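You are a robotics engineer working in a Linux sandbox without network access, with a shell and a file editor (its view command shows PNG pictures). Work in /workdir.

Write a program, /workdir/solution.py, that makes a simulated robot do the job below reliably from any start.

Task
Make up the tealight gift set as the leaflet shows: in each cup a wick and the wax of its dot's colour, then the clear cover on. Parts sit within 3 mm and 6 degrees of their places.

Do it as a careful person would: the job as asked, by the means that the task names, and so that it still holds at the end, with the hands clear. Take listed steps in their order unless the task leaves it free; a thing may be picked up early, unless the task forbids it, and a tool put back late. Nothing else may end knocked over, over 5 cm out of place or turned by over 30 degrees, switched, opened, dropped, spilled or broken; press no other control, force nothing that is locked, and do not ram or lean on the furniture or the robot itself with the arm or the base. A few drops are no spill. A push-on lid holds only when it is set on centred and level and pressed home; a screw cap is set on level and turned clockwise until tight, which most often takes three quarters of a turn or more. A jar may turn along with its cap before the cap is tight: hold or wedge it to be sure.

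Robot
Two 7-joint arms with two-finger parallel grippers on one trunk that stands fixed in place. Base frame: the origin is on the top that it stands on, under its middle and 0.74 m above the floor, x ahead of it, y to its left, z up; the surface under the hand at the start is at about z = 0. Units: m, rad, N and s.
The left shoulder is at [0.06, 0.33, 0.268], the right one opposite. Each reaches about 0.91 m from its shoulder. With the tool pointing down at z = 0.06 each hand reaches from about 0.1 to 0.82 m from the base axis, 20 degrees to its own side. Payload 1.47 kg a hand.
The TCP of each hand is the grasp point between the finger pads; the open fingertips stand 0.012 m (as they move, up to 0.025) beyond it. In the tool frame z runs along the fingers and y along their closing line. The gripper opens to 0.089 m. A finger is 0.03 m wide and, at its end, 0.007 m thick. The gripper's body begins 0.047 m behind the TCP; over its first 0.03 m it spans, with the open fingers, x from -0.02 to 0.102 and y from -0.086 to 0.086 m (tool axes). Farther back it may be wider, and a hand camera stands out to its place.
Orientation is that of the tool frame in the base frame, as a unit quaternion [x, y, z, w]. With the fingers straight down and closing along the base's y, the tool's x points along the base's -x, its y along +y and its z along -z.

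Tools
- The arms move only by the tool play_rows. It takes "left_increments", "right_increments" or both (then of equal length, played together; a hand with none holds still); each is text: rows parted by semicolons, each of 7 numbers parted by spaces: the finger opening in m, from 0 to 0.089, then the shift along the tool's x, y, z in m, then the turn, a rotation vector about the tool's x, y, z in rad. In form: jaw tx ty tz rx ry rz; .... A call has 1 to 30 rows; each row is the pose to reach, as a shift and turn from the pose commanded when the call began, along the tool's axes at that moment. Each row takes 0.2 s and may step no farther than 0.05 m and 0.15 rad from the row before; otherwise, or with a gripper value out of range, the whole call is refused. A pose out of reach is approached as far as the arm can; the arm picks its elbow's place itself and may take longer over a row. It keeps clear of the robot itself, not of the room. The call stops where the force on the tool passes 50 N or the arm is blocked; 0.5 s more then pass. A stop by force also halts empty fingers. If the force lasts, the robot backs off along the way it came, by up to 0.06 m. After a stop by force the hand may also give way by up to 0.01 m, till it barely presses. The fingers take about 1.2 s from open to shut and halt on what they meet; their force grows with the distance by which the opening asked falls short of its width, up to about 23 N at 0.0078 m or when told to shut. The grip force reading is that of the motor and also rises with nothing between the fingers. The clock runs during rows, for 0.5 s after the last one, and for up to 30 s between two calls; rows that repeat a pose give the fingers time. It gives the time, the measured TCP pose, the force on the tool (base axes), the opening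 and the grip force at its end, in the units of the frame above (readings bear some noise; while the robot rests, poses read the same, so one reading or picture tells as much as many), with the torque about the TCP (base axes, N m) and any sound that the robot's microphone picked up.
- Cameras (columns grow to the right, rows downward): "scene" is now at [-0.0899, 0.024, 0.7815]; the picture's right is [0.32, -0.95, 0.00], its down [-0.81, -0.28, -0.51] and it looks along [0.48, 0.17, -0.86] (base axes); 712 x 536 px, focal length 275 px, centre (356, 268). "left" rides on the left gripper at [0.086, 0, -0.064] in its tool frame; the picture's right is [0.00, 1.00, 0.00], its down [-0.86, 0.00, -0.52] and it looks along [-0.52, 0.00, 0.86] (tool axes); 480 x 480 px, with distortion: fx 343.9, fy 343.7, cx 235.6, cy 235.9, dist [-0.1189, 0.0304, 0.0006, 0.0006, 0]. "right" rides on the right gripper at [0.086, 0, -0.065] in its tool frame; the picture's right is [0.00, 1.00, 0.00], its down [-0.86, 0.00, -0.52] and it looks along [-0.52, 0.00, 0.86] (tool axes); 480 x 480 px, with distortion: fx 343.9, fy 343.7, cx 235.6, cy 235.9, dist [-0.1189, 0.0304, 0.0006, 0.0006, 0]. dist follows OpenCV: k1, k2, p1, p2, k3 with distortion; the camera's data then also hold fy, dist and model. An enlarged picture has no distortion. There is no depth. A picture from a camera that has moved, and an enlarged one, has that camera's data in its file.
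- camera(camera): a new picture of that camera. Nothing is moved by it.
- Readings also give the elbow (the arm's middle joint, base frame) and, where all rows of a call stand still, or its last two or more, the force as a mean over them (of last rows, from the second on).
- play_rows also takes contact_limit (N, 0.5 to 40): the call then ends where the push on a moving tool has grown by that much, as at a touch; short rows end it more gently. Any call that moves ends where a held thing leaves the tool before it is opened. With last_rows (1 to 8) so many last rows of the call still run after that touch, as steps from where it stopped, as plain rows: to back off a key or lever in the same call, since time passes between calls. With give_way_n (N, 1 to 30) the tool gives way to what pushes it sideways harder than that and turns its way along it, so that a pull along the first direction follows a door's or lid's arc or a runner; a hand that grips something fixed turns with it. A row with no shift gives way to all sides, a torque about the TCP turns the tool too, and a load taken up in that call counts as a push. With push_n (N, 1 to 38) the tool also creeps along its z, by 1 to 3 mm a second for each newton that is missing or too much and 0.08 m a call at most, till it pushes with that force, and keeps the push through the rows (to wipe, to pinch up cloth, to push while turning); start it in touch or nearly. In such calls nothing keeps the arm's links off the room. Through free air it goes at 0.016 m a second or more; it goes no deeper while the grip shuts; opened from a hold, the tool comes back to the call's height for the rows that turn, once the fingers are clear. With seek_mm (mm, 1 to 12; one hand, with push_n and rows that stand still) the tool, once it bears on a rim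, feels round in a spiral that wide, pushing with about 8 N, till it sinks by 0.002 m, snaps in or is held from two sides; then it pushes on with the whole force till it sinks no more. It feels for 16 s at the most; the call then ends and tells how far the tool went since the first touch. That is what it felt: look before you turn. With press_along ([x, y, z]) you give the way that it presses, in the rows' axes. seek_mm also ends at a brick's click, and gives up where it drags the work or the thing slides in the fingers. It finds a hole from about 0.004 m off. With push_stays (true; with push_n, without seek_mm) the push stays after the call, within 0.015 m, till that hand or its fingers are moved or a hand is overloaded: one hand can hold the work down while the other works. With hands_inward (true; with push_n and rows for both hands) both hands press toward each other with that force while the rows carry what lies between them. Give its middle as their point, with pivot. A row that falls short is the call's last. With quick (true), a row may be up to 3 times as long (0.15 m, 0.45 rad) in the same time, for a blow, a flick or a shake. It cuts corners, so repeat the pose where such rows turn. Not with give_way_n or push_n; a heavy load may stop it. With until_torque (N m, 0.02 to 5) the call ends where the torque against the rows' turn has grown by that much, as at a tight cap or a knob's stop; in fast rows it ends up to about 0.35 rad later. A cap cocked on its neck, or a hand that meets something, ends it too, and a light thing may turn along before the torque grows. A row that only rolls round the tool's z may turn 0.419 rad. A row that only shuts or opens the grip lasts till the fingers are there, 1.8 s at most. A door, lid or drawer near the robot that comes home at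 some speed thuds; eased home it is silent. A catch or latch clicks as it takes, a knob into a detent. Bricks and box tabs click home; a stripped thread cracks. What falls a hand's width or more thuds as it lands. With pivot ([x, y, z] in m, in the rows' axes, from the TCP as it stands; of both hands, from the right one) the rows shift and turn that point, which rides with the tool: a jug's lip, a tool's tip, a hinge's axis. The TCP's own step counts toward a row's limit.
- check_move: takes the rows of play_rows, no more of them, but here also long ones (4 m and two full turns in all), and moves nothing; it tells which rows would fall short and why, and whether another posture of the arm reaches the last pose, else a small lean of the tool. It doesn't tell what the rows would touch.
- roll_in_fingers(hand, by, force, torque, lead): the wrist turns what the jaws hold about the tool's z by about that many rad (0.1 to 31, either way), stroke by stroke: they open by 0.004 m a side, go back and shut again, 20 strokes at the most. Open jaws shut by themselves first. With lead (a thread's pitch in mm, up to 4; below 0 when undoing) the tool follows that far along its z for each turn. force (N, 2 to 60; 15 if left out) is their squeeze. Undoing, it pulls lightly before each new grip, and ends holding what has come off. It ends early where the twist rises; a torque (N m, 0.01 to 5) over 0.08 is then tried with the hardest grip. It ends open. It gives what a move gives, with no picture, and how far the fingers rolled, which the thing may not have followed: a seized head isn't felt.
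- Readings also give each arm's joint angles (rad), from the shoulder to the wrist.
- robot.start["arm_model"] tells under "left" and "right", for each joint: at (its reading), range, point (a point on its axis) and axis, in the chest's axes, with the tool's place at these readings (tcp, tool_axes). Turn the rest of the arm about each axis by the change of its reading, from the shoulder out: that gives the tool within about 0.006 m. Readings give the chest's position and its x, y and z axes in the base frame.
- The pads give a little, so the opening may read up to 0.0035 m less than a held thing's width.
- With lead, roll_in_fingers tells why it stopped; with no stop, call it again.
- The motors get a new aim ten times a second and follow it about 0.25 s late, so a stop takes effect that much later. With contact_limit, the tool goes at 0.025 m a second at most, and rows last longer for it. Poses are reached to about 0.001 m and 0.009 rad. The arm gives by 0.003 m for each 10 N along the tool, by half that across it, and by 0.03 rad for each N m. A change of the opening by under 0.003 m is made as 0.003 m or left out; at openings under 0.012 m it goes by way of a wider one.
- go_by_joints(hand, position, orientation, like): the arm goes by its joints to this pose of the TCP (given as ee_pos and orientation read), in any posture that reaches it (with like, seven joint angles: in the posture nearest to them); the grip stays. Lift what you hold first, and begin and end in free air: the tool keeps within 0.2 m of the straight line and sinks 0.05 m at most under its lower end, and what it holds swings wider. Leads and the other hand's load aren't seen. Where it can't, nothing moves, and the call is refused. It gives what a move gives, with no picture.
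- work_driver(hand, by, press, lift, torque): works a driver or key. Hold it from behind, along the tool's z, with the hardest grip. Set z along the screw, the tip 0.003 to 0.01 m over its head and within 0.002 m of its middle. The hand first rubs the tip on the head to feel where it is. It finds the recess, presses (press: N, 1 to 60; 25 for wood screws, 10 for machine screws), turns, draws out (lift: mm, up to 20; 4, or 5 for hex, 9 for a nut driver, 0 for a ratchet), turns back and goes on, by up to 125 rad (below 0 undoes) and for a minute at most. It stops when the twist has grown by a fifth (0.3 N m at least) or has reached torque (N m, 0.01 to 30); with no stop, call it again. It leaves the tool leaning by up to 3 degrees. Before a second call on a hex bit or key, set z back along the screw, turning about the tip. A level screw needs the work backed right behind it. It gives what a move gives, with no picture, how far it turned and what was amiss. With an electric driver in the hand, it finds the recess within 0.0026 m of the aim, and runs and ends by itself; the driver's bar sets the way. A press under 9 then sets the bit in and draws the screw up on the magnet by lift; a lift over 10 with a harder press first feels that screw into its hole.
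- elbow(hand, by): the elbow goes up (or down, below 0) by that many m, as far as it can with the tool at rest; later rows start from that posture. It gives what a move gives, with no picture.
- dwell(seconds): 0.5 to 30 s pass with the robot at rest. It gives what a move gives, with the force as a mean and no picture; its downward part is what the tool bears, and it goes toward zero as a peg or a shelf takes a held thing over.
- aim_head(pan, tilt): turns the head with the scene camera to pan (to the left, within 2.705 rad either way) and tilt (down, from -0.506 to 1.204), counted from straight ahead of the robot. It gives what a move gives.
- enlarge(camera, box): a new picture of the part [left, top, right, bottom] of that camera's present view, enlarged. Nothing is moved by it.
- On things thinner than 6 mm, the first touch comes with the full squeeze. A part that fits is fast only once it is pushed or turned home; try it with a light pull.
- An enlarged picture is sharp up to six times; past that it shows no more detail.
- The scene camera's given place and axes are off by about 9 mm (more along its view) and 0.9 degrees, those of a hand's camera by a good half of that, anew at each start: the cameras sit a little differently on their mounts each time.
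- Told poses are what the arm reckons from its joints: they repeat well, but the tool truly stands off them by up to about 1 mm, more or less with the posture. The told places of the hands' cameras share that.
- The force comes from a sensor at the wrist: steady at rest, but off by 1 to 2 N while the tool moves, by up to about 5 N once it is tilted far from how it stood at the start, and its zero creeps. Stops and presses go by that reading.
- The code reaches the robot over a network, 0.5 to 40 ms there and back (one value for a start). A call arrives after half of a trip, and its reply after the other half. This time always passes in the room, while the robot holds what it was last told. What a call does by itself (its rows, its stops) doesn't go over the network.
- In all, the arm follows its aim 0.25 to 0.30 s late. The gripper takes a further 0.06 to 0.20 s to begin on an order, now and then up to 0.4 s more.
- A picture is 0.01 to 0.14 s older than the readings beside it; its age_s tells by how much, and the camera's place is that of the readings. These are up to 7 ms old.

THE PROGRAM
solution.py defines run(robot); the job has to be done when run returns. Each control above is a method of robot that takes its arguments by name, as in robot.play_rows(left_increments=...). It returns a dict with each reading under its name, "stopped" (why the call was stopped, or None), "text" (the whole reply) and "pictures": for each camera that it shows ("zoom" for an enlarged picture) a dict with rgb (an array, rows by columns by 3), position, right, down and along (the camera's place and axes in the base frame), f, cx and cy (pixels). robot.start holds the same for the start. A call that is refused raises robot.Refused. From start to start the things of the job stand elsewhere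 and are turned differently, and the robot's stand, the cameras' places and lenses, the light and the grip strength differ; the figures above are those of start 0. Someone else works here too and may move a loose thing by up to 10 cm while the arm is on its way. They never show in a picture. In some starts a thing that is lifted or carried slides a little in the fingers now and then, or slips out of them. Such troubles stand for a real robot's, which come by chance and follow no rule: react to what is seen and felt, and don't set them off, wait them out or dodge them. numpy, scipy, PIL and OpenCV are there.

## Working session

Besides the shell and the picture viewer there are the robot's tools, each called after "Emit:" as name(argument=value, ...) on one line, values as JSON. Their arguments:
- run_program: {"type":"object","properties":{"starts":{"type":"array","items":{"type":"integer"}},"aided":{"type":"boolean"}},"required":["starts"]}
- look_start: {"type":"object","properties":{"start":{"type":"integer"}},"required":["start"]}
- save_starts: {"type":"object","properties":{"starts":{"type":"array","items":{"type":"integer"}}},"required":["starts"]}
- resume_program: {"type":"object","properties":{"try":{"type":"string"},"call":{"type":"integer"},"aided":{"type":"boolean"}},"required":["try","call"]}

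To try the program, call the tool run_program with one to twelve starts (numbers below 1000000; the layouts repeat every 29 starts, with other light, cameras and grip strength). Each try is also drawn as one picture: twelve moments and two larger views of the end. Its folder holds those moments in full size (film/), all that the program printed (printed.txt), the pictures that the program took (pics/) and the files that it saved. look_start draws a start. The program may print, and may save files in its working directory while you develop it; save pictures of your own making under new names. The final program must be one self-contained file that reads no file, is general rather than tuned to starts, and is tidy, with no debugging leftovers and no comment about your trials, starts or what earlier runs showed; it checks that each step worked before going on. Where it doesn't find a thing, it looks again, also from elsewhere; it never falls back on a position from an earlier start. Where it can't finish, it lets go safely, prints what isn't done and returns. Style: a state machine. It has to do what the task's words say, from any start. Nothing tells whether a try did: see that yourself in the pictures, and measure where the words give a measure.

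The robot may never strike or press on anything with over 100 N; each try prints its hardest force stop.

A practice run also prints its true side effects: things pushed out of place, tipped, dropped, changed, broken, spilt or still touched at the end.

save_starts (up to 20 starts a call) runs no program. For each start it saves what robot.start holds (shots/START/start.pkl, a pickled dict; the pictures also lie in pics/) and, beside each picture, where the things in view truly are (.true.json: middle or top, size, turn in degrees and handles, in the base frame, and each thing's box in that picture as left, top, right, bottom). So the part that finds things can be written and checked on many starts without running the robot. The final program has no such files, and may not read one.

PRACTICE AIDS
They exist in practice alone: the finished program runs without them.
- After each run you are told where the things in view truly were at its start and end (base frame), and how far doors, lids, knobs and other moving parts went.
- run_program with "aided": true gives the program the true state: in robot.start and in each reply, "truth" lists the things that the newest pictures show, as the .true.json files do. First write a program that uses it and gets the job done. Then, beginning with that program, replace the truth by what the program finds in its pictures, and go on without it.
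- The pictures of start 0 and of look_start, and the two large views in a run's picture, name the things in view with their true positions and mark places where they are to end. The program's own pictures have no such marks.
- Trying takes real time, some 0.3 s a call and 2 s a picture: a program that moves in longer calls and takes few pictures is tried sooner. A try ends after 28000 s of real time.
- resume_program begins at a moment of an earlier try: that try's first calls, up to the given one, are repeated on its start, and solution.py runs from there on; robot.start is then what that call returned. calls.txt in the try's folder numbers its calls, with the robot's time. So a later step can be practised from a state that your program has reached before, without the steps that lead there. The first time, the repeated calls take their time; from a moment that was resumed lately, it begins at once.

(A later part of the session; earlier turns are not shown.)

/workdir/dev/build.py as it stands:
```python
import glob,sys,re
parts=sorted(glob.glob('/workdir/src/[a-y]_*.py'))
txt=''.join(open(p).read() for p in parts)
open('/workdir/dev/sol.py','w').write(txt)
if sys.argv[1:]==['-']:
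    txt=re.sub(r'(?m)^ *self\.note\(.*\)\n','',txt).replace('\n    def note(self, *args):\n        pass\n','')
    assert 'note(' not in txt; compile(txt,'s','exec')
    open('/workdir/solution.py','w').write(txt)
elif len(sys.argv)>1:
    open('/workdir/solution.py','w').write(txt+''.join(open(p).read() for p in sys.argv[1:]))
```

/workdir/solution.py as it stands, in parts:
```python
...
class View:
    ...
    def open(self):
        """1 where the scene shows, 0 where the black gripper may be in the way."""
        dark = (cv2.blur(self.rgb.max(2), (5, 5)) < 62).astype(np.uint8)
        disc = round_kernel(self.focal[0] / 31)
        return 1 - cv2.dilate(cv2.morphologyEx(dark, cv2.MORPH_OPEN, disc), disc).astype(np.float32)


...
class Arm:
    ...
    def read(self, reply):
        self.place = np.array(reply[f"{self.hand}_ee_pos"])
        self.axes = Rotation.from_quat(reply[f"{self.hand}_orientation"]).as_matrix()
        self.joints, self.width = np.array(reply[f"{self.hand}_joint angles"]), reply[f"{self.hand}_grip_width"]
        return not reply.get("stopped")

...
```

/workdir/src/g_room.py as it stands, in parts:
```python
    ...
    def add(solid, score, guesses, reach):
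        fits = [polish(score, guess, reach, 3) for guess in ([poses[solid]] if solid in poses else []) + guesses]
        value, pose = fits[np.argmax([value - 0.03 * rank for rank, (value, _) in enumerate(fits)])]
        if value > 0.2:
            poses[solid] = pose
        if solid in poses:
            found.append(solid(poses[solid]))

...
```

View /workdir/dev/m.png

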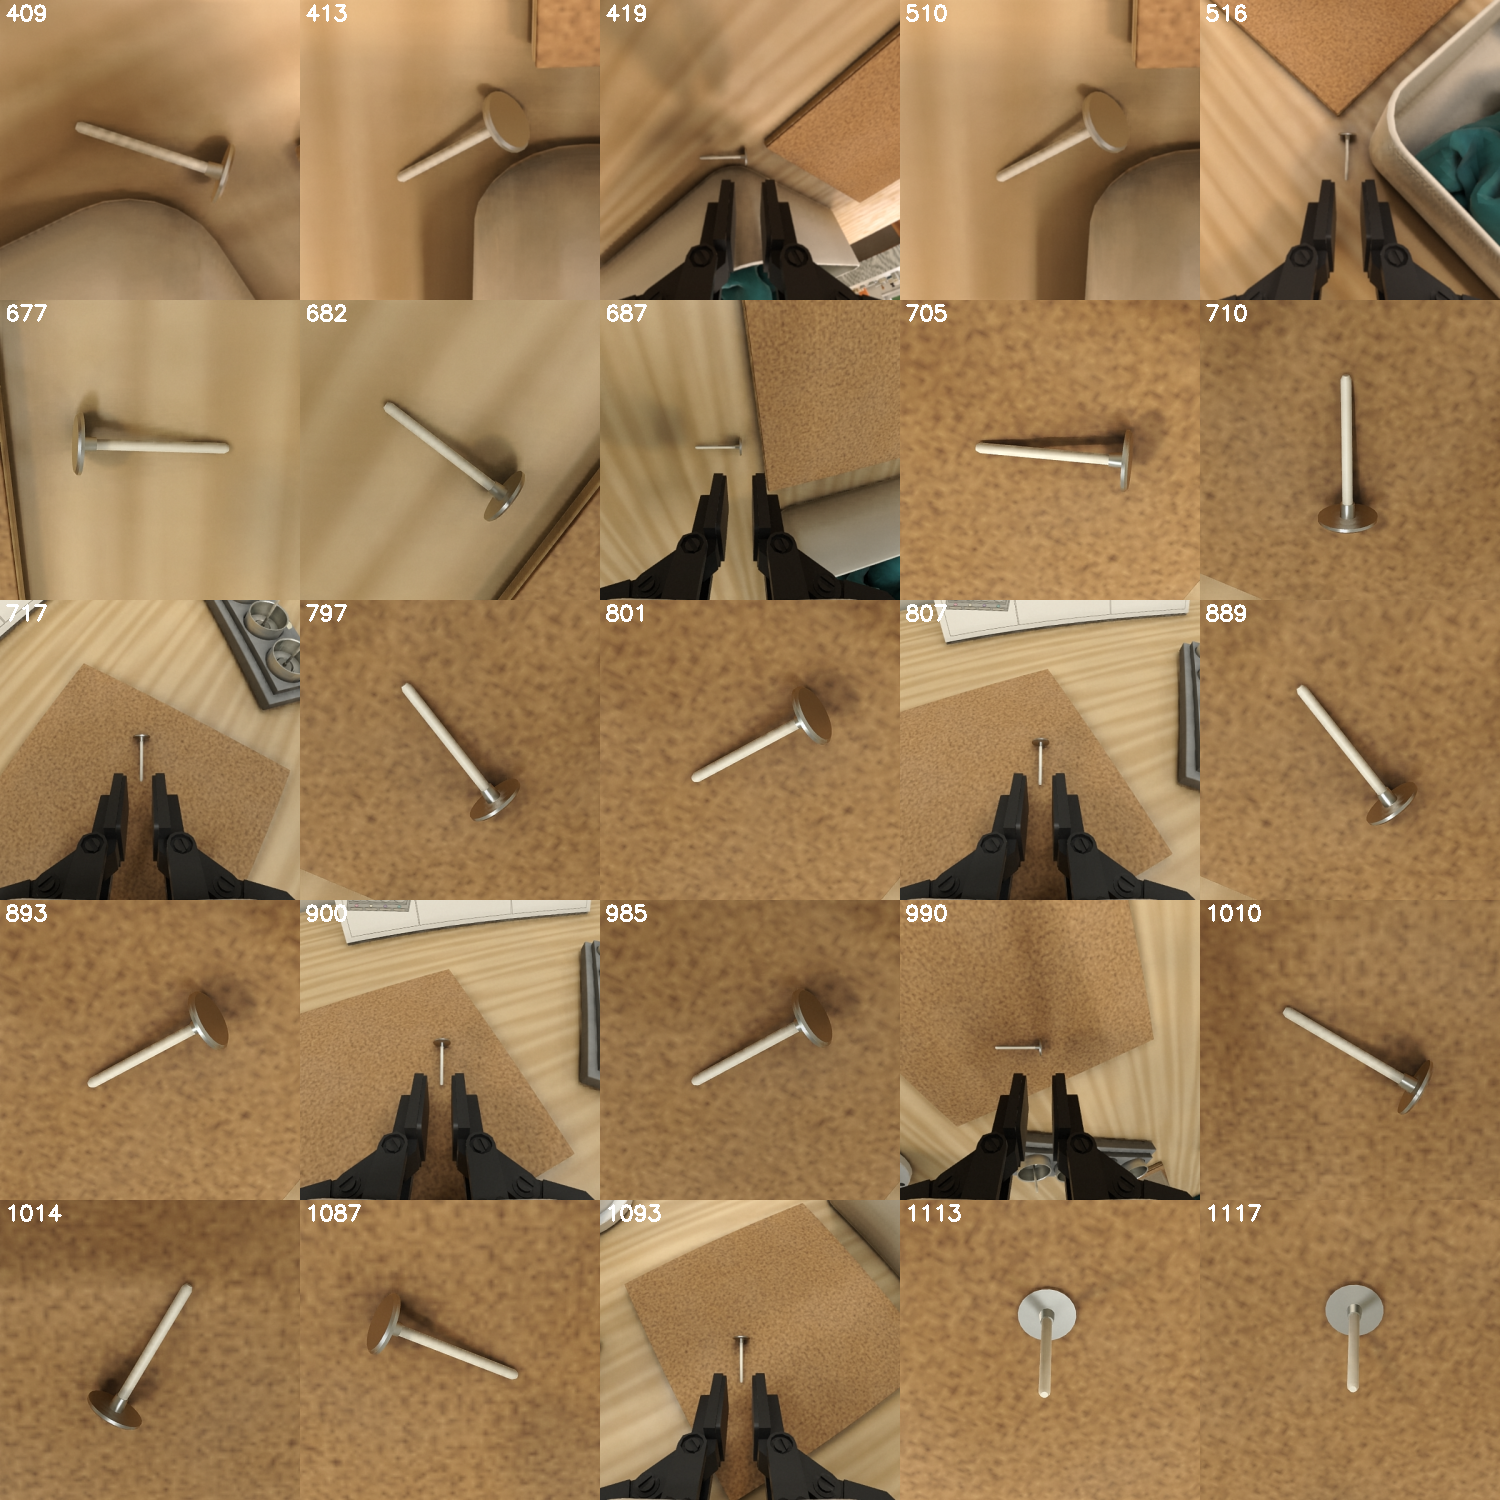

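```bash
cd /workdir/dev; while ! grep -q real t46.out; do sleep 5; done; cat t46.out
```

```text
337 | 0.58,0.21,86 0.10,0.73,90 | 0.57,0.21,86 0.32,0.74,90 | 0.58,0.21,86 0.32,0.74,90 | 0.63,0.22,83 0.32,0.74,90 | 0.63,0.22,82 0.32,0.74,90 | 0.63,0.22,83 0.32,0.74,90 | 0.63,0.22,83 0.32,0.74,90 | 0.64,0.21,86 0.32,0.74,90
332 | 0.54,0.15,86 0.31,0.71,-0 | 0.54,0.15,86 0.27,0.74,90 | 0.54,0.15,85 0.27,0.74,91 | 0.54,0.15,86 0.28,0.74,91 | 0.54,0.15,86 0.27,0.74,91 | 0.54,0.15,86 0.27,0.74,91 | 0.54,0.15,86 0.27,0.74,91 | 0.54,0.15,86 0.27,0.74,91
333 | 0.56,0.20,88 0.31,0.74,90 | 0.57,0.20,88 0.32,0.74,90 | 0.57,0.20,88 0.32,0.74,90 | 0.57,0.20,88 0.32,0.74,90 | 0.57,0.20,88 0.32,0.74,90
334 | 0.61,0.35,92 0.32,0.84,90 | 0.61,0.35,92 0.32,0.84,90 | 0.61,0.36,92 0.32,0.84,90
335 | 0.59,0.17,87 0.31,0.74,90 | 0.59,0.17,87 0.32,0.74,90 | 0.59,0.17,87 0.32,0.74,90
336 | 0.58,0.15,89 0.32,0.74,90 | 0.58,0.15,89 0.32,0.74,90 | 0.58,0.16,89 0.32,0.74,90
338 | 0.59,0.31,86 0.32,0.79,90 | 0.59,0.31,86 0.32,0.79,90 | 0.59,0.31,86 0.32,0.79,90 | 0.59,0.31,86 0.32,0.79,90 | 0.59,0.31,86 0.32,0.79,90
339 | 0.58,0.21,89 0.10,0.74,90 | 0.58,0.21,90 0.32,0.74,90 | 0.58,0.21,90 0.32,0.74,89
340 | 0.55,0.16,84 0.27,0.79,90 | 0.55,0.17,85 0.27,0.79,90 | 0.55,0.16,85 0.27,0.79,90 | 0.55,0.16,85 0.27,0.79,90
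341 | 0.55,0.13,87 0.27,0.69,90 | 0.55,0.13,87 0.27,0.69,90 | 0.55,0.13,87 0.27,0.69,90
342 | 0.60,0.13,96 0.32,0.69,90 | 0.60,0.13,96 0.32,0.69,90
343 | 0.59,0.25,87 0.32,0.79,90 | 0.58,0.26,87 0.32,0.79,90 | 0.58,0.25,88 0.32,0.79,90 | 0.58,0.26,88 0.32,0.79,91 | 0.58,0.25,87 0.32,0.79,92

real	3m33.844s
user	5m31.072s
sys	0m4.980s
```

```bash
cd /workdir/dev; cat > fin.py <<'E'
import sys,glob,re,cv2,json,numpy as np
out=[]
for d in sorted(glob.glob(f'/workdir/runs/{sys.argv[1]}_start*')):
    F=sorted(glob.glob(d+'/pics/*_left.png'),key=lambda f:int(re.findall(r'(\d+)_left',f)[0]))
    for f in F[-2:]:
        im=cv2.resize(cv2.imread(f)[40:400,40:440],(300,270),interpolation=cv2.INTER_AREA); cv2.putText(im,d[-3:],(5,20),0,0.7,(255,255,255),2); out.append(im)
while len(out)%6: out.append(0*out[0])
cv2.imwrite('m.png',np.vstack([np.hstack(out[i:i+6]) for i in range(0,len(out),6)]))
E
python3 fin.py 037; cd ..; python3 dev/build.py; python3 dev/build.py -; python3 -c "import solution"; diff dev/clean_v2.py solution.py; cp solution.py dev/clean_v3.py
```

```text
1164,1165c1164,1168
< def find_obstacles(views, wood, known):
<     """Distance functions of the leaflet, the basket and whatever else hides the table but isn't known."""
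---
> def find_obstacles(views, wood, known, poses):
>     """Distance functions of the leaflet, the basket and whatever else hides the table but isn't known.
> 
>     `poses` keeps where the first two were last seen, so that one poor sweep doesn't lose them.
>     """
1183,1186c1186,1194
<     guess = best_matches(unexplained(grey, 0), cells, leaflet_weights, 0.26, 1)[0]
<     score, pose = polish(leaflet_score, guess, 0.012, 3)
<     if score > 0.2:
<         found.append(tent(pose))
---
>     def add(solid, score, guesses, reach):
>         fits = [polish(score, guess, reach, 3) for guess in ([poses[solid]] if solid in poses else []) + guesses]
>         value, pose = fits[np.argmax([value - 0.03 * rank for rank, (value, _) in enumerate(fits)])]
>         if value > 0.2:
>             poses[solid] = pose
>         if solid in poses:
>             found.append(solid(poses[solid]))
> 
>     add(tent, leaflet_score, best_matches(unexplained(grey, 0), cells, leaflet_weights, 0.26, 3), 0.012)
1189,1192c1197
<     guesses = best_matches(np.maximum(unexplained(ridges, BASKET_RIM), 0), cells, rim_weights, 0.2, 3)
<     score, pose = max((polish(rim_score, guess, 0.006, 3) for guess in guesses), key=lambda fit: fit[0])
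<     if score > 0.2:
<         found.append(tub(pose))
---
>     add(tub, rim_score, best_matches(np.maximum(unexplained(ridges, BASKET_RIM), 0), cells, rim_weights, 0.2, 3), 0.006)
1408a1414
>     obstacle_poses: dict = field(default_factory=dict)
1942c1948
<         ends = np.arctan2(guess.up[1], guess.up[0]) + sides if guess.kind == "cup" and np.sin(guess.tilt) > 0.9 else None
---
>         ends = np.arctan2(guess.up[1], guess.up[0]) + sides if guess.kind != "wick" and np.sin(guess.tilt) > 0.9 else None
2020c2026,2027
<         self.scene.obstacles = find_obstacles(self.sweep, wood, lambda points: np.min([solid(points) for solid in known], 0))
---
>         self.scene.obstacles = find_obstacles(self.sweep, wood, lambda points: np.min([solid(points) for solid in known], 0),
>                                               self.scene.obstacle_poses)
```

View /workdir/dev/m.png

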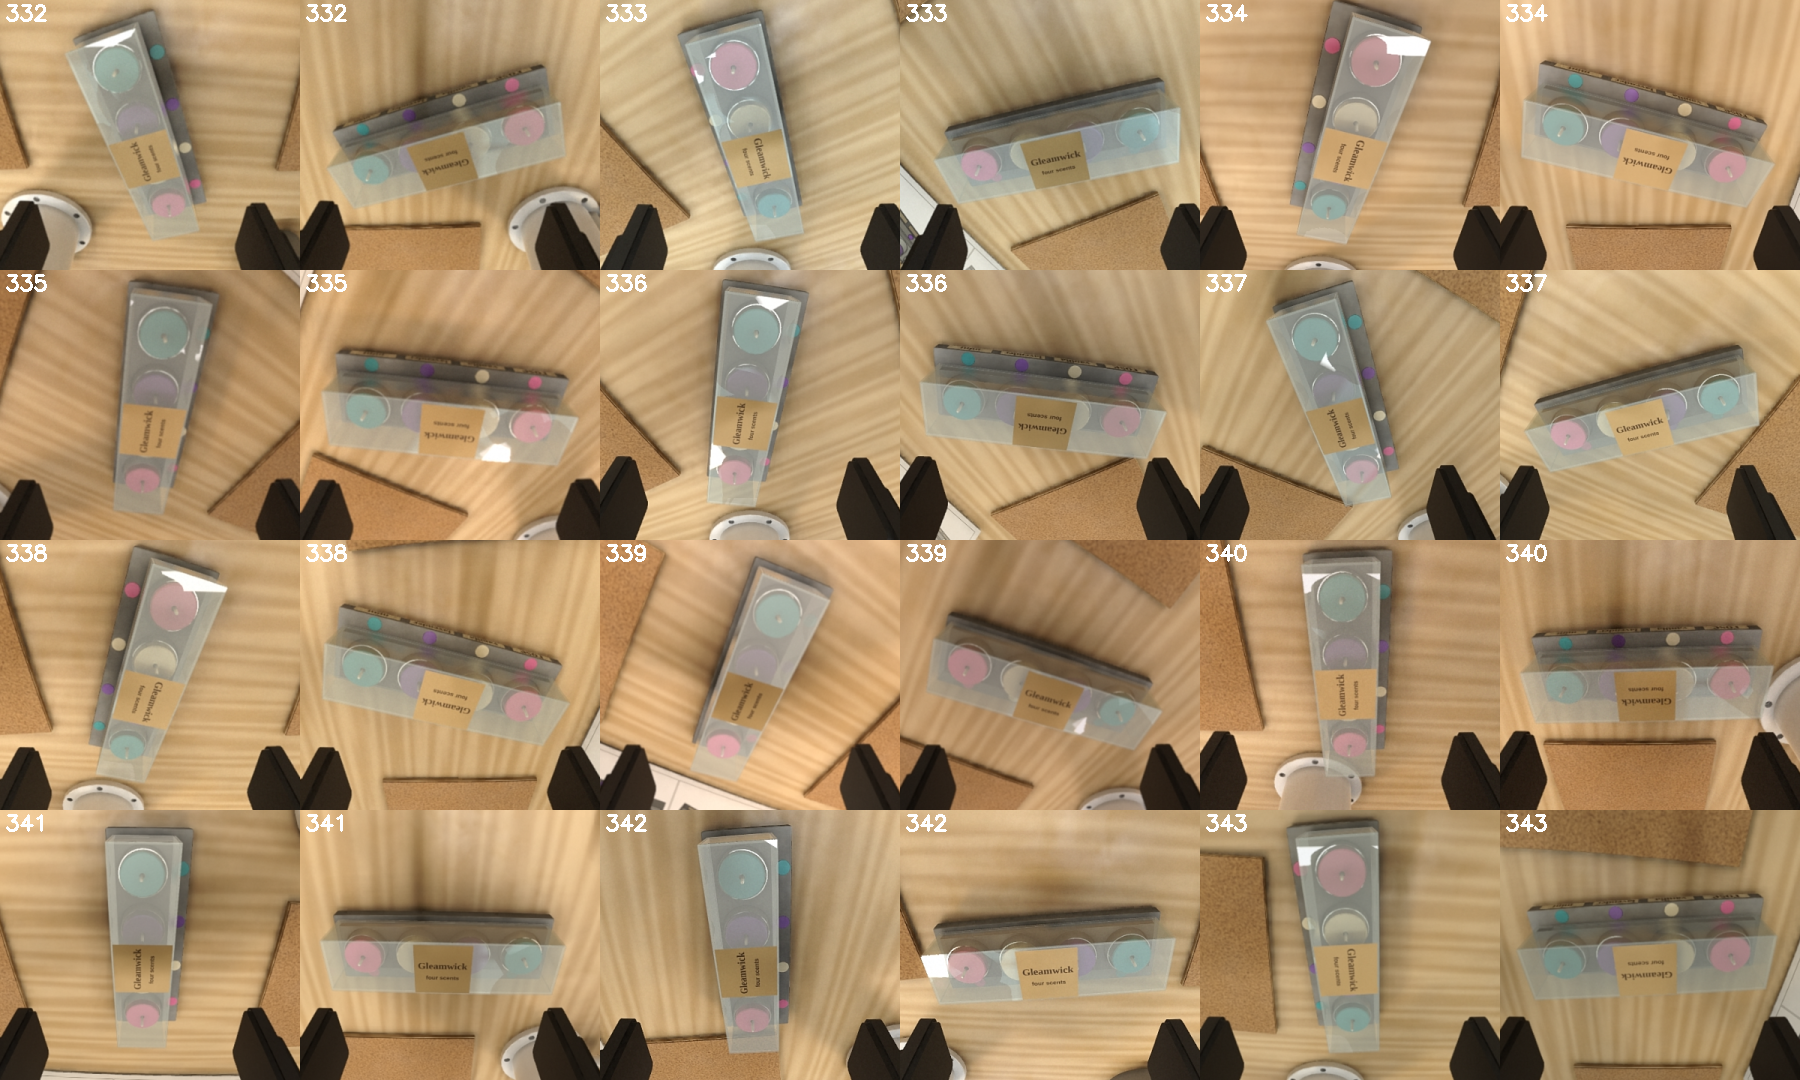

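```bash
cd /workdir; python3 - <<'E'
import ast,re,collections
s=open('solution.py').read(); t=ast.parse(s)
names=collections.Counter(re.findall(r'[A-Za-z_]\w*',s))
defs=set()
for n in ast.walk(t):
    if isinstance(n,(ast.FunctionDef,ast.ClassDef)): defs.add(n.name)
    elif isinstance(n,ast.Name) and isinstance(n.ctx,ast.Store): defs.add(n.id)
    elif isinstance(n,ast.Attribute) and isinstance(n.ctx,ast.Store): defs.add(n.attr)
    elif isinstance(n,ast.alias): defs.add(n.asname or n.name)
print('unused',[d for d in defs if names[d]<2])
print('max line',max(map(len,s.split('\n'))))
E
grep -n -i -E "trial|earlier run|debug|truth|TODO|print\(|pickle|\.json|imwrite" solution.py; grep -n "^ *#" solution.py | grep -v -- "----"
```

```text
unused []
max line 149
1855:                print(f"{self.describe(self.step)}: {trouble}")
1860:        print("The gift set is made up." if self.steps and not undone else f"Not done: {', '.join(undone) or 'everything'}.")
20:# Holder, in its own frame: x along the row of pockets, the dots on the -y side.
27:# Parts: half width and height. A wax goes by the name of its colour.
711:# Points on the cover's twelve edges, clear of the label, as shares of its half sizes from its middle.
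1474:# How far a part may drop onto its seat where the fingers can't follow it down.
1479:# The greatest tilt from which a part that is let go stands up, and a tilt from which it comes to lie on its side.
1481:# Axes, in the tool frame, of a wick that is held by its disc.
1738:# For each layer: how high over its seat a part first meets something, the push in N, and how far short it may stop.
```

Emit:
run_program(starts=[366,344,345,346,347,348,349,350,351,352,353,354])

```text
start 366: the program ran to its end; ended at 981 s after 687 calls; force stops 0; side effects: none; picture: runs/038_start366/film.png
truly, at the start (base frame, m): tealight holder middle [0.31, 0.187, 0.012], turned -44.0 degrees; deep metal cup middle [0.221, 0.385, 0.019], turned 157.0 degrees; pressed wax blank middle [0.311, -0.009, 0.021], turned -78.0 degrees; deep metal cup middle [0.265, 0.467, 0.019], turned -150.0 degrees; waxed wick middle [0.465, 0.5, 0.004], turned 64.0 degrees; pressed wax blank middle [0.231, 0.023, 0.021], turned -24.0 degrees; deep metal cup middle [0.348, 0.378, 0.019], turned -136.0 degrees; pressed wax blank middle [0.32, -0.097, 0.021], turned 157.0 degrees; deep metal cup middle [0.345, 0.464, 0.019], turned -102.0 degrees; pressed wax blank middle [0.246, -0.036, 0.021], turned 94.0 degrees; clear cover middle [0.399, -0.066, 0.032], turned -86.0 degrees; gift set leaflet middle [0.571, 0.21, 0.133], turned -94.0 degrees; wax board middle [0.324, -0.071, 0.005], turned -86.0 degrees; cup board middle [0.325, 0.445, 0.005], turned -90.0 degrees; folded teal t-shirt middle [0.379, -0.379, 0.029], turned -89.0 degrees; folded teal t-shirt middle [0.396, -0.374, 0.009], turned -91.0 degrees
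truly, at the end (base frame, m): tealight holder middle [0.31, 0.187, 0.012], turned -44.0 degrees; deep metal cup middle [0.369, 0.138, 0.026], turned -97.0 degrees; waxed wick middle [0.259, 0.244, 0.038], turned 22.0 degrees; pressed wax blank middle [0.26, 0.244, 0.031], turned -123.0 degrees; deep metal cup middle [0.296, 0.208, 0.026], turned -165.0 degrees; waxed wick middle [0.333, 0.173, 0.038], turned -52.0 degrees; pressed wax blank middle [0.296, 0.209, 0.031], turned 21.0 degrees; deep metal cup middle [0.333, 0.173, 0.026], turned -150.0 degrees; waxed wick middle [0.369, 0.138, 0.038], turned -155.0 degrees; pressed wax blank middle [0.333, 0.173, 0.031], turned -173.0 degrees; deep metal cup middle [0.259, 0.244, 0.026], turned -147.0 degrees; pressed wax blank middle [0.369, 0.137, 0.031], turned 124.0 degrees; clear cover middle [0.314, 0.191, 0.039], turned -44.0 degrees; cup board middle [0.325, 0.445, 0.005], turned -90.0 degrees; gift set leaflet middle [0.571, 0.21, 0.133], turned -94.0 degrees
The gift set is made up.

start 344: the program ran to its end; ended at 965 s after 700 calls; force stops 0; side effects: none; picture: runs/038_start344/film.png
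truly, at the start (base frame, m): tealight holder middle [0.233, 0.089, 0.012], turned -99.0 degrees; deep metal cup middle [0.375, 0.212, 0.01], turned -13.0 degrees; pressed wax blank middle [0.25, -0.084, 0.021], turned 170.0 degrees; deep metal cup middle [0.227, 0.273, 0.019], turned 171.0 degrees; pressed wax blank middle [0.269, -0.139, 0.021], turned 9.0 degrees; deep metal cup middle [0.22, 0.339, 0.019], turned 145.0 degrees; waxed wick middle [0.244, 0.429, 0.028], turned -170.0 degrees; pressed wax blank middle [0.16, -0.072, 0.019], turned 93.0 degrees; deep metal cup middle [0.346, 0.293, 0.019], turned 47.0 degrees; pressed wax blank middle [0.27, -0.225, 0.021], turned -125.0 degrees; clear cover middle [0.351, -0.185, 0.032], turned -90.0 degrees; gift set leaflet middle [0.556, 0.106, 0.133], turned -86.0 degrees; wax board middle [0.275, -0.185, 0.005], turned -90.0 degrees; folded teal t-shirt middle [0.329, -0.479, 0.029], turned -89.0 degrees; folded teal t-shirt middle [0.346, -0.474, 0.009], turned -91.0 degrees; cup board middle [0.275, 0.345, 0.005], turned -90.0 degrees
truly, at the end (base frame, m): tealight holder middle [0.233, 0.089, 0.012], turned -99.0 degrees; deep metal cup middle [0.242, 0.113, 0.026], turned -27.0 degrees; waxed wick middle [0.25, 0.163, 0.038], turned -8.0 degrees; pressed wax blank middle [0.25, 0.163, 0.031], turned 170.0 degrees; deep metal cup middle [0.25, 0.163, 0.026], turned 141.0 degrees; waxed wick middle [0.233, 0.063, 0.038], turned -145.0 degrees; pressed wax blank middle [0.242, 0.113, 0.031], turned 23.0 degrees; deep metal cup middle [0.233, 0.062, 0.026], turned 68.0 degrees; waxed wick middle [0.226, 0.013, 0.038], turned 159.0 degrees; pressed wax blank middle [0.233, 0.063, 0.031], turned -175.0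 degrees; deep metal cup middle [0.226, 0.013, 0.026], turned 93.0 degrees; pressed wax blank middle [0.226, 0.013, 0.031], turned -65.0 degrees; clear cover middle [0.238, 0.088, 0.039], turned -99.0 degrees; cup board middle [0.275, 0.345, 0.005], turned -90.0 degrees; gift set leaflet middle [0.556, 0.106, 0.133], turned -86.0 degrees; teal t-shirt middle [0.273, 0.634, 0.05], its own corners (two of the hem, then the upper outer ends) [[0.372, 0.591, 0.006], [0.34, 0.61, 0.005], [0.37, 0.674, 0.035], [0.37, 0.659, 0.008]], the middle of its top edge [0.214, 0.656, 0.082], 12% lying open
the cup at the purple dot: the fingers missed the part
The gift set is made up.

start 345: the program ran to its end; ended at 803 s after 586 calls; force stops 0; side effects: none; picture: runs/038_start345/film.png
truly, at the start (base frame, m): tealight holder middle [0.278, 0.145, 0.012], turned -165.0 degrees; deep metal cup middle [0.255, 0.282, 0.019], turned -41.0 degrees; pressed wax blank middle [0.384, -0.211, 0.021], turned 80.0 degrees; deep metal cup middle [0.288, 0.361, 0.019], turned 87.0 degrees; pressed wax blank middle [0.261, -0.137, 0.021], turned 70.0 degrees; deep metal cup middle [0.326, 0.285, 0.019], turned -24.0 degrees; pressed wax blank middle [0.328, -0.218, 0.021], turned 87.0 degrees; deep metal cup middle [0.406, 0.401, 0.019], turned 173.0 degrees; pressed wax blank middle [0.24, -0.075, 0.021], turned -36.0 degrees; clear cover middle [0.407, -0.062, 0.032], turned -91.0 degrees; gift set leaflet middle [0.582, 0.016, 0.133], turned -87.0 degrees; wax board middle [0.335, -0.178, 0.005], turned -93.0 degrees; folded teal t-shirt middle [0.379, -0.479, 0.029], turned -89.0 degrees; folded teal t-shirt middle [0.396, -0.474, 0.009], turned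 -91.0 degrees; cup board middle [0.338, 0.356, 0.005], turned -93.0 degrees
truly, at the end (base frame, m): tealight holder middle [0.278, 0.145, 0.012], turned -165.0 degrees; deep metal cup middle [0.353, 0.159, 0.026], turned 168.0 degrees; pressed wax blank middle [0.353, 0.158, 0.031], turned 49.0 degrees; deep metal cup middle [0.304, 0.146, 0.026], turned 72.0 degrees; waxed wick middle [0.353, 0.158, 0.038], turned 53.0 degrees; pressed wax blank middle [0.304, 0.146, 0.031], turned 85.0 degrees; deep metal cup middle [0.254, 0.134, 0.026], turned 51.0 degrees; waxed wick middle [0.303, 0.146, 0.038], turned 96.0 degrees; pressed wax blank middle [0.255, 0.134, 0.031], turned 102.0 degrees; deep metal cup middle [0.205, 0.121, 0.026], turned 128.0 degrees; waxed wick middle [0.206, 0.121, 0.038], turned -114.0 degrees; pressed wax blank middle [0.206, 0.121, 0.031], turned -51.0 degrees; clear cover middle [0.279, 0.139, 0.039], turned -165.0 degrees; cup board middle [0.338, 0.356, 0.005], turned -93.0 degrees; teal t-shirt middle [0.323, 0.634, 0.05], its own corners (two of the hem, then the upper outer ends) [[0.422, 0.591, 0.006], [0.39, 0.61, 0.005], [0.42, 0.674, 0.035], [0.42, 0.659, 0.008]], the middle of its top edge [0.264, 0.656, 0.082], 12% lying open
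The gift set is made up.

start 346: the program ran to its end; ended at 848 s after 607 calls; force stops 0; side effects: none; picture: runs/038_start346/film.png
truly, at the start (base frame, m): tealight holder middle [0.276, 0.268, 0.012], turned -17.0 degrees; deep metal cup middle [0.268, 0.509, 0.019], turned -125.0 degrees; pressed wax blank middle [0.318, 0.072, 0.021], turned 42.0 degrees; deep metal cup middle [0.419, 0.542, 0.019], turned -174.0 degrees; waxed wick middle [0.439, 0.452, 0.019], turned 165.0 degrees; pressed wax blank middle [0.301, -0.003, 0.021], turned 91.0 degrees; deep metal cup middle [0.337, 0.414, 0.019], turned -126.0 degrees; pressed wax blank middle [0.32, -0.075, 0.021], turned 90.0 degrees; deep metal cup middle [0.223, 0.425, 0.019], turned -63.0 degrees; pressed wax blank middle [0.25, 0.005, 0.021], turned 90.0 degrees; clear cover middle [0.401, -0.035, 0.032], turned -90.0 degrees; gift set leaflet middle [0.584, 0.194, 0.133], turned -93.0 degrees; wax board middle [0.325, -0.035, 0.005], turned -90.0 degrees; cup board middle [0.318, 0.509, 0.005], turned -89.0 degrees; folded teal t-shirt middle [0.379, -0.329, 0.029], turned -89.0 degrees; folded teal t-shirt middle [0.396, -0.324, 0.009], turned -91.0 degrees
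truly, at the end (base frame, m): tealight holder middle [0.276, 0.268, 0.012], turned -17.0 degrees; deep metal cup middle [0.204, 0.296, 0.026], turned 69.0 degrees; pressed wax blank middle [0.205, 0.296, 0.031], turned 165.0 degrees; deep metal cup middle [0.302, 0.265, 0.026], turned 141.0 degrees; waxed wick middle [0.351, 0.25, 0.038], turned 136.0 degrees; pressed wax blank middle [0.253, 0.28, 0.031], turned -104.0 degrees; deep metal cup middle [0.253, 0.28, 0.026], turned 144.0 degrees; waxed wick middle [0.205, 0.295, 0.038], turned 124.0 degrees; pressed wax blank middle [0.302, 0.265, 0.031], turned 105.0 degrees; deep metal cup middle [0.351, 0.25, 0.026], turned -122.0 degrees; waxed wick middle [0.302, 0.265, 0.038], turned 78.0 degrees; pressed wax blank middle [0.351, 0.25, 0.031], turned 135.0 degrees; clear cover middle [0.277, 0.273, 0.039], turned -17.0 degrees; gift set leaflet middle [0.584, 0.194, 0.133], turned -93.0 degrees; cup board middle [0.318, 0.509, 0.005], turned -89.0 degrees
The gift set is made up.

start 347: the program ran to its end; ended at 1039 s after 729 calls; force stops 0; side effects: none; picture: runs/038_start347/film.png
truly, at the start (base frame, m): tealight holder middle [0.247, 0.05, 0.012], turned 175.0 degrees; deep metal cup middle [0.254, 0.231, 0.017], turned -82.0 degrees; waxed wick middle [0.261, 0.424, 0.028], turned 90.0 degrees; pressed wax blank middle [0.31, -0.056, 0.021], turned 62.0 degrees; deep metal cup middle [0.223, 0.333, 0.019], turned -4.0 degrees; pressed wax blank middle [0.236, -0.172, 0.021], turned 173.0 degrees; deep metal cup middle [0.376, 0.407, 0.019], turned -83.0 degrees; waxed wick middle [0.207, 0.431, 0.019], turned 86.0 degrees; pressed wax blank middle [0.307, -0.174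, 0.021], turned -168.0 degrees; deep metal cup middle [0.431, 0.236, 0.019], turned 74.0 degrees; waxed wick middle [0.271, 0.454, 0.028], turned 60.0 degrees; pressed wax blank middle [0.224, -0.078, 0.021], turned 113.0 degrees; clear cover middle [0.397, -0.175, 0.032], turned -93.0 degrees; gift set leaflet middle [0.594, 0.058, 0.133], turned -89.0 degrees; wax board middle [0.321, -0.172, 0.005], turned -93.0 degrees; folded teal t-shirt middle [0.379, -0.479, 0.029], turned -89.0 degrees
truly, at the end (base frame, m): tealight holder middle [0.247, 0.05, 0.012], turned 175.0 degrees; deep metal cup middle [0.324, 0.038, 0.026], turned -160.0 degrees; waxed wick middle [0.171, 0.05, 0.038], turned 0.0 degrees; pressed wax blank middle [0.323, 0.038, 0.031], turned -103.0 degrees; deep metal cup middle [0.222, 0.047, 0.026], turned -20.0 degrees; waxed wick middle [0.324, 0.038, 0.038], turned -6.0 degrees; pressed wax blank middle [0.272, 0.043, 0.031], turned 173.0 degrees; deep metal cup middle [0.171, 0.051, 0.026], turned -98.0 degrees; waxed wick middle [0.272, 0.042, 0.038], turned -6.0 degrees; pressed wax blank middle [0.221, 0.047, 0.031], turned -138.0 degrees; deep metal cup middle [0.272, 0.042, 0.026], turned -16.0 degrees; pressed wax blank middle [0.171, 0.051, 0.031], turned -112.0 degrees; clear cover middle [0.247, 0.044, 0.039], turned 175.0 degrees; cup board middle [0.325, 0.345, 0.005], turned -90.0 degrees; teal t-shirt middle [0.323, 0.634, 0.05], its own corners (two of the hem, then the upper outer ends) [[0.422, 0.591, 0.006], [0.39, 0.61, 0.005], [0.42, 0.674, 0.035], [0.42, 0.659, 0.008]], the middle of its top edge [0.264, 0.656, 0.082], 12% lying open; gift set leaflet middle [0.594, 0.058, 0.133], turned -89.0 degrees
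the wick at the pink dot: the move was cut short
The gift set is made up.

start 348: the program ran to its end; ended at 1091 s after 763 calls; force stops 0; side effects: none; picture: runs/038_start348/film.png
truly, at the start (base frame, m): tealight holder middle [0.266, 0.274, 0.012], turned -171.0 degrees; deep metal cup middle [0.266, 0.42, 0.019], turned -14.0 degrees; pressed wax blank middle [0.384, -0.086, 0.021], turned -100.0 degrees; deep metal cup middle [0.284, 0.508, 0.019], turned 86.0 degrees; pressed wax blank middle [0.238, -0.067, 0.021], turned 110.0 degrees; deep metal cup middle [0.398, 0.39, 0.019], turned -88.0 degrees; waxed wick middle [0.444, 0.575, 0.028], turned -38.0 degrees; pressed wax blank middle [0.32, -0.075, 0.021], turned 90.0 degrees; deep metal cup middle [0.377, 0.465, 0.019], turned -48.0 degrees; pressed wax blank middle [0.279, 0.083, 0.021], turned -61.0 degrees; clear cover middle [0.407, 0.074, 0.032], turned 96.0 degrees; wax board middle [0.325, -0.035, 0.005], turned -90.0 degrees; folded teal t-shirt middle [0.379, -0.329, 0.029], turned -89.0 degrees; gift set leaflet middle [0.59, 0.192, 0.133], turned -87.0 degrees; folded teal t-shirt middle [0.396, -0.324, 0.009], turned -91.0 degrees; cup board middle [0.334, 0.502, 0.005], turned -94.0 degrees
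truly, at the end (base frame, m): tealight holder middle [0.266, 0.274, 0.012], turned -171.0 degrees; deep metal cup middle [0.342, 0.28, 0.026], turned -65.0 degrees; waxed wick middle [0.193, 0.257, 0.038], turned 93.0 degrees; pressed wax blank middle [0.341, 0.281, 0.031], turned -47.0 degrees; deep metal cup middle [0.241, 0.264, 0.026], turned 71.0 degrees; pressed wax blank middle [0.292, 0.272, 0.031], turned 110.0 degrees; deep metal cup middle [0.291, 0.272, 0.026], turned -139.0 degrees; waxed wick middle [0.342, 0.281, 0.038], turned -102.0 degrees; pressed wax blank middle [0.242, 0.264, 0.031], turned 91.0 degrees; deep metal cup middle [0.192, 0.257, 0.026], turned -110.0 degrees; waxed wick middle [0.241, 0.264, 0.038], turned -67.0 degrees; pressed wax blank middle [0.192, 0.257, 0.031], turned 37.0 degrees; clear cover middle [0.267, 0.268, 0.039], turned -171.0 degrees; cup board middle [0.334, 0.502, 0.005], turned -94.0 degrees; gift set leaflet middle [0.59, 0.192, 0.133], turned -87.0 degrees
the cup at the cream dot: the move was cut short
the cover: the part has been moved
The gift set is made up.

start 349: the program ran to its end; ended at 1338 s after 912 calls; force stops 0; side effects: none; picture: runs/038_start349/film.png
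truly, at the start (base frame, m): tealight holder middle [0.248, 0.122, 0.012], turned -6.0 degrees; deep metal cup middle [0.252, 0.238, 0.019], turned 148.0 degrees; pressed wax blank middle [0.261, -0.175, 0.021], turned 175.0 degrees; deep metal cup middle [0.244, 0.363, 0.019], turned 167.0 degrees; pressed wax blank middle [0.316, -0.208, 0.021], turned 95.0 degrees; deep metal cup middle [0.344, 0.371, 0.019], turned 139.0 degrees; waxed wick middle [0.467, 0.295, 0.004], turned -65.0 degrees; pressed wax blank middle [0.299, -0.057, 0.019], turned -130.0 degrees; deep metal cup middle [0.416, 0.342, 0.019], turned 99.0 degrees; pressed wax blank middle [0.387, -0.03, 0.012], turned -37.0 degrees; clear cover middle [0.401, -0.185, 0.032], turned -90.0 degrees; gift set leaflet middle [0.606, 0.092, 0.133], turned -89.0 degrees; cup board middle [0.325, 0.345, 0.005], turned -90.0 degrees; wax board middle [0.325, -0.185, 0.005], turned -90.0 degrees; folded teal t-shirt middle [0.379, -0.479, 0.029], turned -89.0 degrees; folded teal t-shirt middle [0.396, -0.474, 0.009], turned -91.0 degrees
truly, at the end (base frame, m): tealight holder middle [0.248, 0.122, 0.012], turned -6.0 degrees; deep metal cup middle [0.325, 0.12, 0.026], turned -2.0 degrees; pressed wax blank middle [0.174, 0.134, 0.031], turned 100.0 degrees; deep metal cup middle [0.274, 0.125, 0.026], turned 152.0 degrees; pressed wax blank middle [0.223, 0.129, 0.031], turned 140.0 degrees; deep metal cup middle [0.173, 0.134, 0.026], turned 50.0 degrees; waxed wick middle [0.324, 0.119, 0.038], turned -57.0 degrees; pressed wax blank middle [0.274, 0.124, 0.031], turned 144.0 degrees; deep metal cup middle [0.223, 0.129, 0.026], turned 144.0 degrees; waxed wick middle [0.173, 0.134, 0.038],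 turned 178.0 degrees; pressed wax blank middle [0.325, 0.119, 0.031], turned -97.0 degrees; clear cover middle [0.248, 0.126, 0.039], turned -6.0 degrees; cup board middle [0.325, 0.345, 0.005], turned -90.0 degrees; teal t-shirt middle [0.323, 0.634, 0.05], its own corners (two of the hem, then the upper outer ends) [[0.422, 0.591, 0.006], [0.39, 0.61, 0.005], [0.42, 0.674, 0.035], [0.42, 0.659, 0.008]], the middle of its top edge [0.264, 0.656, 0.082], 12% lying open; gift set leaflet middle [0.607, 0.092, 0.133], turned -89.0 degrees
the wick at the teal dot: the move was cut short
the cover: the move was cut short
The gift set is made up.

start 350: the program ran to its end; ended at 1239 s after 862 calls; force stops 0; side effects: none; picture: runs/038_start350/film.png
truly, at the start (base frame, m): tealight holder middle [0.25, 0.185, 0.012], turned 105.0 degrees; deep metal cup middle [0.232, 0.367, 0.019], turned -57.0 degrees; pressed wax blank middle [0.268, -0.055, 0.021], turned 104.0 degrees; deep metal cup middle [0.353, 0.307, 0.01], turned -177.0 degrees; waxed wick middle [0.334, 0.576, 0.018], turned -55.0 degrees; pressed wax blank middle [0.266, 0.012, 0.021], turned 139.0 degrees; deep metal cup middle [0.313, 0.378, 0.019], turned 63.0 degrees; pressed wax blank middle [0.32, -0.125, 0.021], turned 90.0 degrees; deep metal cup middle [0.365, 0.448, 0.019], turned 90.0 degrees; waxed wick middle [0.319, 0.517, 0.028], turned -142.0 degrees; pressed wax blank middle [0.434, 0.054, 0.016], turned 94.0 degrees; clear cover middle [0.401, -0.085, 0.032], turned -90.0 degrees; wax board middle [0.325, -0.085, 0.005], turned -90.0 degrees; gift set leaflet middle [0.589, 0.258, 0.133], turned -88.0 degrees; folded teal t-shirt middle [0.379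, -0.379, 0.029], turned -89.0 degrees; cup board middle [0.325, 0.445, 0.005], turned -90.0 degrees
truly, at the end (base frame, m): tealight holder middle [0.25, 0.185, 0.012], turned 105.0 degrees; deep metal cup middle [0.252, 0.159, 0.026], turned -148.0 degrees; waxed wick middle [0.225, 0.257, 0.038], turned 65.0 degrees; pressed wax blank middle [0.266, 0.11, 0.031], turned 130.0 degrees; deep metal cup middle [0.266, 0.11, 0.026], turned -99.0 degrees; pressed wax blank middle [0.253, 0.158, 0.031], turned 154.0 degrees; deep metal cup middle [0.225, 0.257, 0.026], turned 107.0 degrees; waxed wick middle [0.252, 0.159, 0.038], turned 9.0 degrees; pressed wax blank middle [0.239, 0.208, 0.031], turned 0.0 degrees; deep metal cup middle [0.239, 0.208, 0.026], turned 0.0 degrees; waxed wick middle [0.266, 0.11, 0.038], turned -55.0 degrees; pressed wax blank middle [0.225, 0.257, 0.031], turned 151.0 degrees; clear cover middle [0.245, 0.183, 0.039], turned 105.0 degrees; cup board middle [0.325, 0.445, 0.005], turned -90.0 degrees; gift set leaflet middle [0.589, 0.258, 0.133], turned -88.0 degrees
the cup at the pink dot: the fingers missed the part
the wick at the teal dot: the move was cut short
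The gift set is made up.

start 351: the program ran to its end; ended at 816 s after 607 calls; force stops 0; side effects: none; picture: runs/038_start351/film.png
truly, at the start (base frame, m): tealight holder middle [0.29, 0.075, 0.012], turned -159.0 degrees; deep metal cup middle [0.397, 0.35, 0.019], turned 147.0 degrees; pressed wax blank middle [0.328, -0.13, 0.021], turned 81.0 degrees; deep metal cup middle [0.235, 0.247, 0.019], turned -148.0 degrees; pressed wax blank middle [0.241, -0.202, 0.021], turned 55.0 degrees; pressed wax blank middle [0.318, -0.221, 0.021], turned 90.0 degrees; deep metal cup middle [0.428, 0.229, 0.017], turned 161.0 degrees; pressed wax blank middle [0.226, -0.08, 0.021], turned 119.0 degrees; clear cover middle [0.399, -0.181, 0.032], turned -90.0 degrees; gift set leaflet middle [0.592, 0.108, 0.133], turned -97.0 degrees; folded teal t-shirt middle [0.379, -0.479, 0.029], turned -89.0 degrees; folded teal t-shirt middle [0.396, -0.474, 0.009], turned -91.0 degrees; wax board middle [0.323, -0.181, 0.005], turned -90.0 degrees
truly, at the end (base frame, m): tealight holder middle [0.29, 0.075, 0.012], turned -159.0 degrees; deep metal cup middle [0.221, 0.043, 0.026], turned 147.0 degrees; waxed wick middle [0.221, 0.043, 0.038], turned -86.0 degrees; pressed wax blank middle [0.364, 0.097, 0.031], turned 96.0 degrees; deep metal cup middle [0.316, 0.079, 0.026], turned 108.0 degrees; waxed wick middle [0.364, 0.096, 0.038], turned 160.0 degrees; pressed wax blank middle [0.316, 0.079, 0.031], turned 39.0 degrees; deep metal cup middle [0.269, 0.061, 0.026], turned 59.0 degrees; pressed wax blank middle [0.268, 0.061, 0.031], turned 105.0 degrees; deep metal cup middle [0.364, 0.097, 0.026], turned 99.0 degrees; pressed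 wax blank middle [0.221, 0.043, 0.031], turned 134.0 degrees; clear cover middle [0.293, 0.07, 0.039], turned -159.0 degrees; cup board middle [0.325, 0.345, 0.005], turned -90.0 degrees; gift set leaflet middle [0.592, 0.108, 0.133], turned -97.0 degrees; teal t-shirt middle [0.323, 0.634, 0.05], its own corners (two of the hem, then the upper outer ends) [[0.423, 0.591, 0.006], [0.39, 0.609, 0.005], [0.42, 0.674, 0.035], [0.42, 0.659, 0.008]], the middle of its top edge [0.265, 0.656, 0.082], 12% lying open
The gift set is made up.

start 352: the program ran to its end; ended at 888 s after 637 calls; force stops 0; side effects: none; picture: runs/038_start352/film.png
truly, at the start (base frame, m): tealight holder middle [0.278, 0.197, 0.012], turned -90.0 degrees; deep metal cup middle [0.287, 0.348, 0.019], turned -102.0 degrees; pressed wax blank middle [0.242, -0.031, 0.021], turned -90.0 degrees; deep metal cup middle [0.333, 0.461, 0.019], turned -22.0 degrees; pressed wax blank middle [0.257, -0.103, 0.021], turned -154.0 degrees; deep metal cup middle [0.413, 0.303, 0.01], turned -146.0 degrees; waxed wick middle [0.428, 0.521, 0.028], turned -3.0 degrees; pressed wax blank middle [0.32, -0.125, 0.021], turned 90.0 degrees; deep metal cup middle [0.403, 0.435, 0.019], turned 92.0 degrees; pressed wax blank middle [0.326, 0.046, 0.017], turned 170.0 degrees; clear cover middle [0.401, -0.085, 0.032], turned -90.0 degrees; wax board middle [0.325, -0.085, 0.005], turned -90.0 degrees; gift set leaflet middle [0.596, 0.112, 0.133], turned -89.0 degrees; folded teal t-shirt middle [0.379, -0.379, 0.029], turned -89.0 degrees; folded teal t-shirt middle [0.396, -0.374, 0.009], turned -91.0 degrees; cup board middle [0.325, 0.445, 0.005], turned -90.0 degrees
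truly, at the end (base frame, m): tealight holder middle [0.279, 0.197, 0.012], turned -90.0 degrees; deep metal cup middle [0.284, 0.172, 0.026], turned 153.0 degrees; waxed wick middle [0.283, 0.273, 0.038], turned 39.0 degrees; pressed wax blank middle [0.283, 0.273, 0.031], turned -120.0 degrees; deep metal cup middle [0.283, 0.273, 0.026], turned -53.0 degrees; pressed wax blank middle [0.283, 0.223, 0.031], turned -169.0 degrees; deep metal cup middle [0.284, 0.121, 0.026], turned 18.0 degrees; pressed wax blank middle [0.283, 0.171, 0.031], turned 104.0 degrees; deep metal cup middle [0.284, 0.223, 0.026], turned 63.0 degrees; waxed wick middle [0.285, 0.121, 0.038], turned -41.0 degrees; pressed wax blank middle [0.284, 0.121, 0.031], turned -55.0 degrees; clear cover middle [0.284, 0.196, 0.039], turned -90.0 degrees; cup board middle [0.325, 0.445, 0.005], turned -90.0 degrees; gift set leaflet middle [0.596, 0.112, 0.133], turned -89.0 degrees
The gift set is made up.

start 353: the program ran to its end; ended at 934 s after 665 calls; force stops 0; side effects: none; picture: runs/038_start353/film.png
truly, at the start (base frame, m): tealight holder middle [0.323, 0.173, 0.012], turned 159.0 degrees; deep metal cup middle [0.272, 0.308, 0.01], turned -138.0 degrees; pressed wax blank middle [0.322, -0.066, 0.021], turned 90.0 degrees; deep metal cup middle [0.421, 0.302, 0.01], turned -53.0 degrees; pressed wax blank middle [0.288, 0.043, 0.018], turned -69.0 degrees; deep metal cup middle [0.244, 0.393, 0.019], turned 56.0 degrees; waxed wick middle [0.465, 0.396, 0.004], turned -63.0 degrees; pressed wax blank middle [0.259, -0.119, 0.021], turned -154.0 degrees; deep metal cup middle [0.355, 0.458, 0.019], turned -35.0 degrees; pressed wax blank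 middle [0.26, -0.054, 0.021], turned -115.0 degrees; clear cover middle [0.401, -0.085, 0.032], turned -90.0 degrees; gift set leaflet middle [0.59, 0.233, 0.133], turned -97.0 degrees; wax board middle [0.325, -0.085, 0.005], turned -90.0 degrees; folded teal t-shirt middle [0.379, -0.379, 0.029], turned -89.0 degrees; folded teal t-shirt middle [0.396, -0.374, 0.009], turned -91.0 degrees; cup board middle [0.325, 0.445, 0.005], turned -90.0 degrees
truly, at the end (base frame, m): tealight holder middle [0.323, 0.173, 0.012], turned 159.0 degrees; deep metal cup middle [0.345, 0.159, 0.026], turned -108.0 degrees; pressed wax blank middle [0.393, 0.141, 0.031], turned 120.0 degrees; deep metal cup middle [0.393, 0.141, 0.026], turned -172.0 degrees; waxed wick middle [0.251, 0.194, 0.038], turned 16.0 degrees; pressed wax blank middle [0.345, 0.159, 0.031], turned -26.0 degrees; deep metal cup middle [0.298, 0.177, 0.026], turned -5.0 degrees; waxed wick middle [0.392, 0.141, 0.038], turned -51.0 degrees; pressed wax blank middle [0.298, 0.178, 0.031], turned -123.0 degrees; deep metal cup middle [0.25, 0.195, 0.026], turned -80.0 degrees; waxed wick middle [0.345, 0.159, 0.038], turned 135.0 degrees; pressed wax blank middle [0.251, 0.195, 0.031], turned 18.0 degrees; clear cover middle [0.322, 0.168, 0.039], turned 159.0 degrees; cup board middle [0.325, 0.445, 0.005], turned -90.0 degrees; gift set leaflet middle [0.59, 0.233, 0.133], turned -97.0 degrees
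The gift set is made up.

start 354: the program ran to its end; ended at 1038 s after 739 calls; force stops 0; side effects: none; picture: runs/038_start354/film.png
truly, at the start (base frame, m): tealight holder middle [0.31, 0.192, 0.012], turned -161.0 degrees; deep metal cup middle [0.217, 0.348, 0.019], turned 141.0 degrees; waxed wick middle [0.466, 0.539, 0.004], turned -92.0 degrees; pressed wax blank middle [0.238, -0.054, 0.021], turned 100.0 degrees; deep metal cup middle [0.434, 0.438, 0.019], turned -106.0 degrees; waxed wick middle [0.241, 0.532, 0.028], turned 1.0 degrees; pressed wax blank middle [0.25, -0.125, 0.021], turned 90.0 degrees; deep metal cup middle [0.395, 0.347, 0.019], turned -94.0 degrees; waxed wick middle [0.382, 0.55, 0.028], turned 109.0 degrees; pressed wax blank middle [0.323, 0.045, 0.018], turned -7.0 degrees; deep metal cup middle [0.333, 0.444, 0.019], turned -130.0 degrees; waxed wick middle [0.368, 0.51, 0.028], turned -73.0 degrees; pressed wax blank middle [0.223, 0.017, 0.021], turned -132.0 degrees; clear cover middle [0.401, -0.085, 0.032], turned -90.0 degrees; gift set leaflet middle [0.579, 0.136, 0.133], turned -93.0 degrees; wax board middle [0.325, -0.085, 0.005], turned -90.0 degrees
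truly, at the end (base frame, m): tealight holder middle [0.31, 0.192, 0.012], turned -161.0 degrees; deep metal cup middle [0.384, 0.212, 0.026], turned -24.0 degrees; waxed wick middle [0.384, 0.212, 0.038], turned 9.0 degrees; pressed wax blank middle [0.384, 0.212, 0.031], turned 130.0 degrees; deep metal cup middle [0.336, 0.195, 0.026], turned -120.0 degrees; waxed wick middle [0.24, 0.162, 0.038], turned -73.0 degrees; pressed wax blank middle [0.336, 0.195, 0.031], turned 120.0 degrees; deep metal cup middle [0.288, 0.18, 0.026], turned -19.0 degrees; pressed wax blank middle [0.287, 0.18, 0.031], turned -52.0 degrees; deep metal cup middle [0.24, 0.163, 0.026], turned 163.0 degrees; pressed wax blank middle [0.24, 0.162, 0.031], turned -11.0 degrees; clear cover middle [0.312, 0.187, 0.039], turned -161.0 degrees; cup board middle [0.325, 0.445, 0.005], turned -90.0 degrees; gift set leaflet middle [0.579, 0.136, 0.133], turned -93.0 degrees
the wax at the cream dot: the fingers missed the part
The gift set is made up.
```

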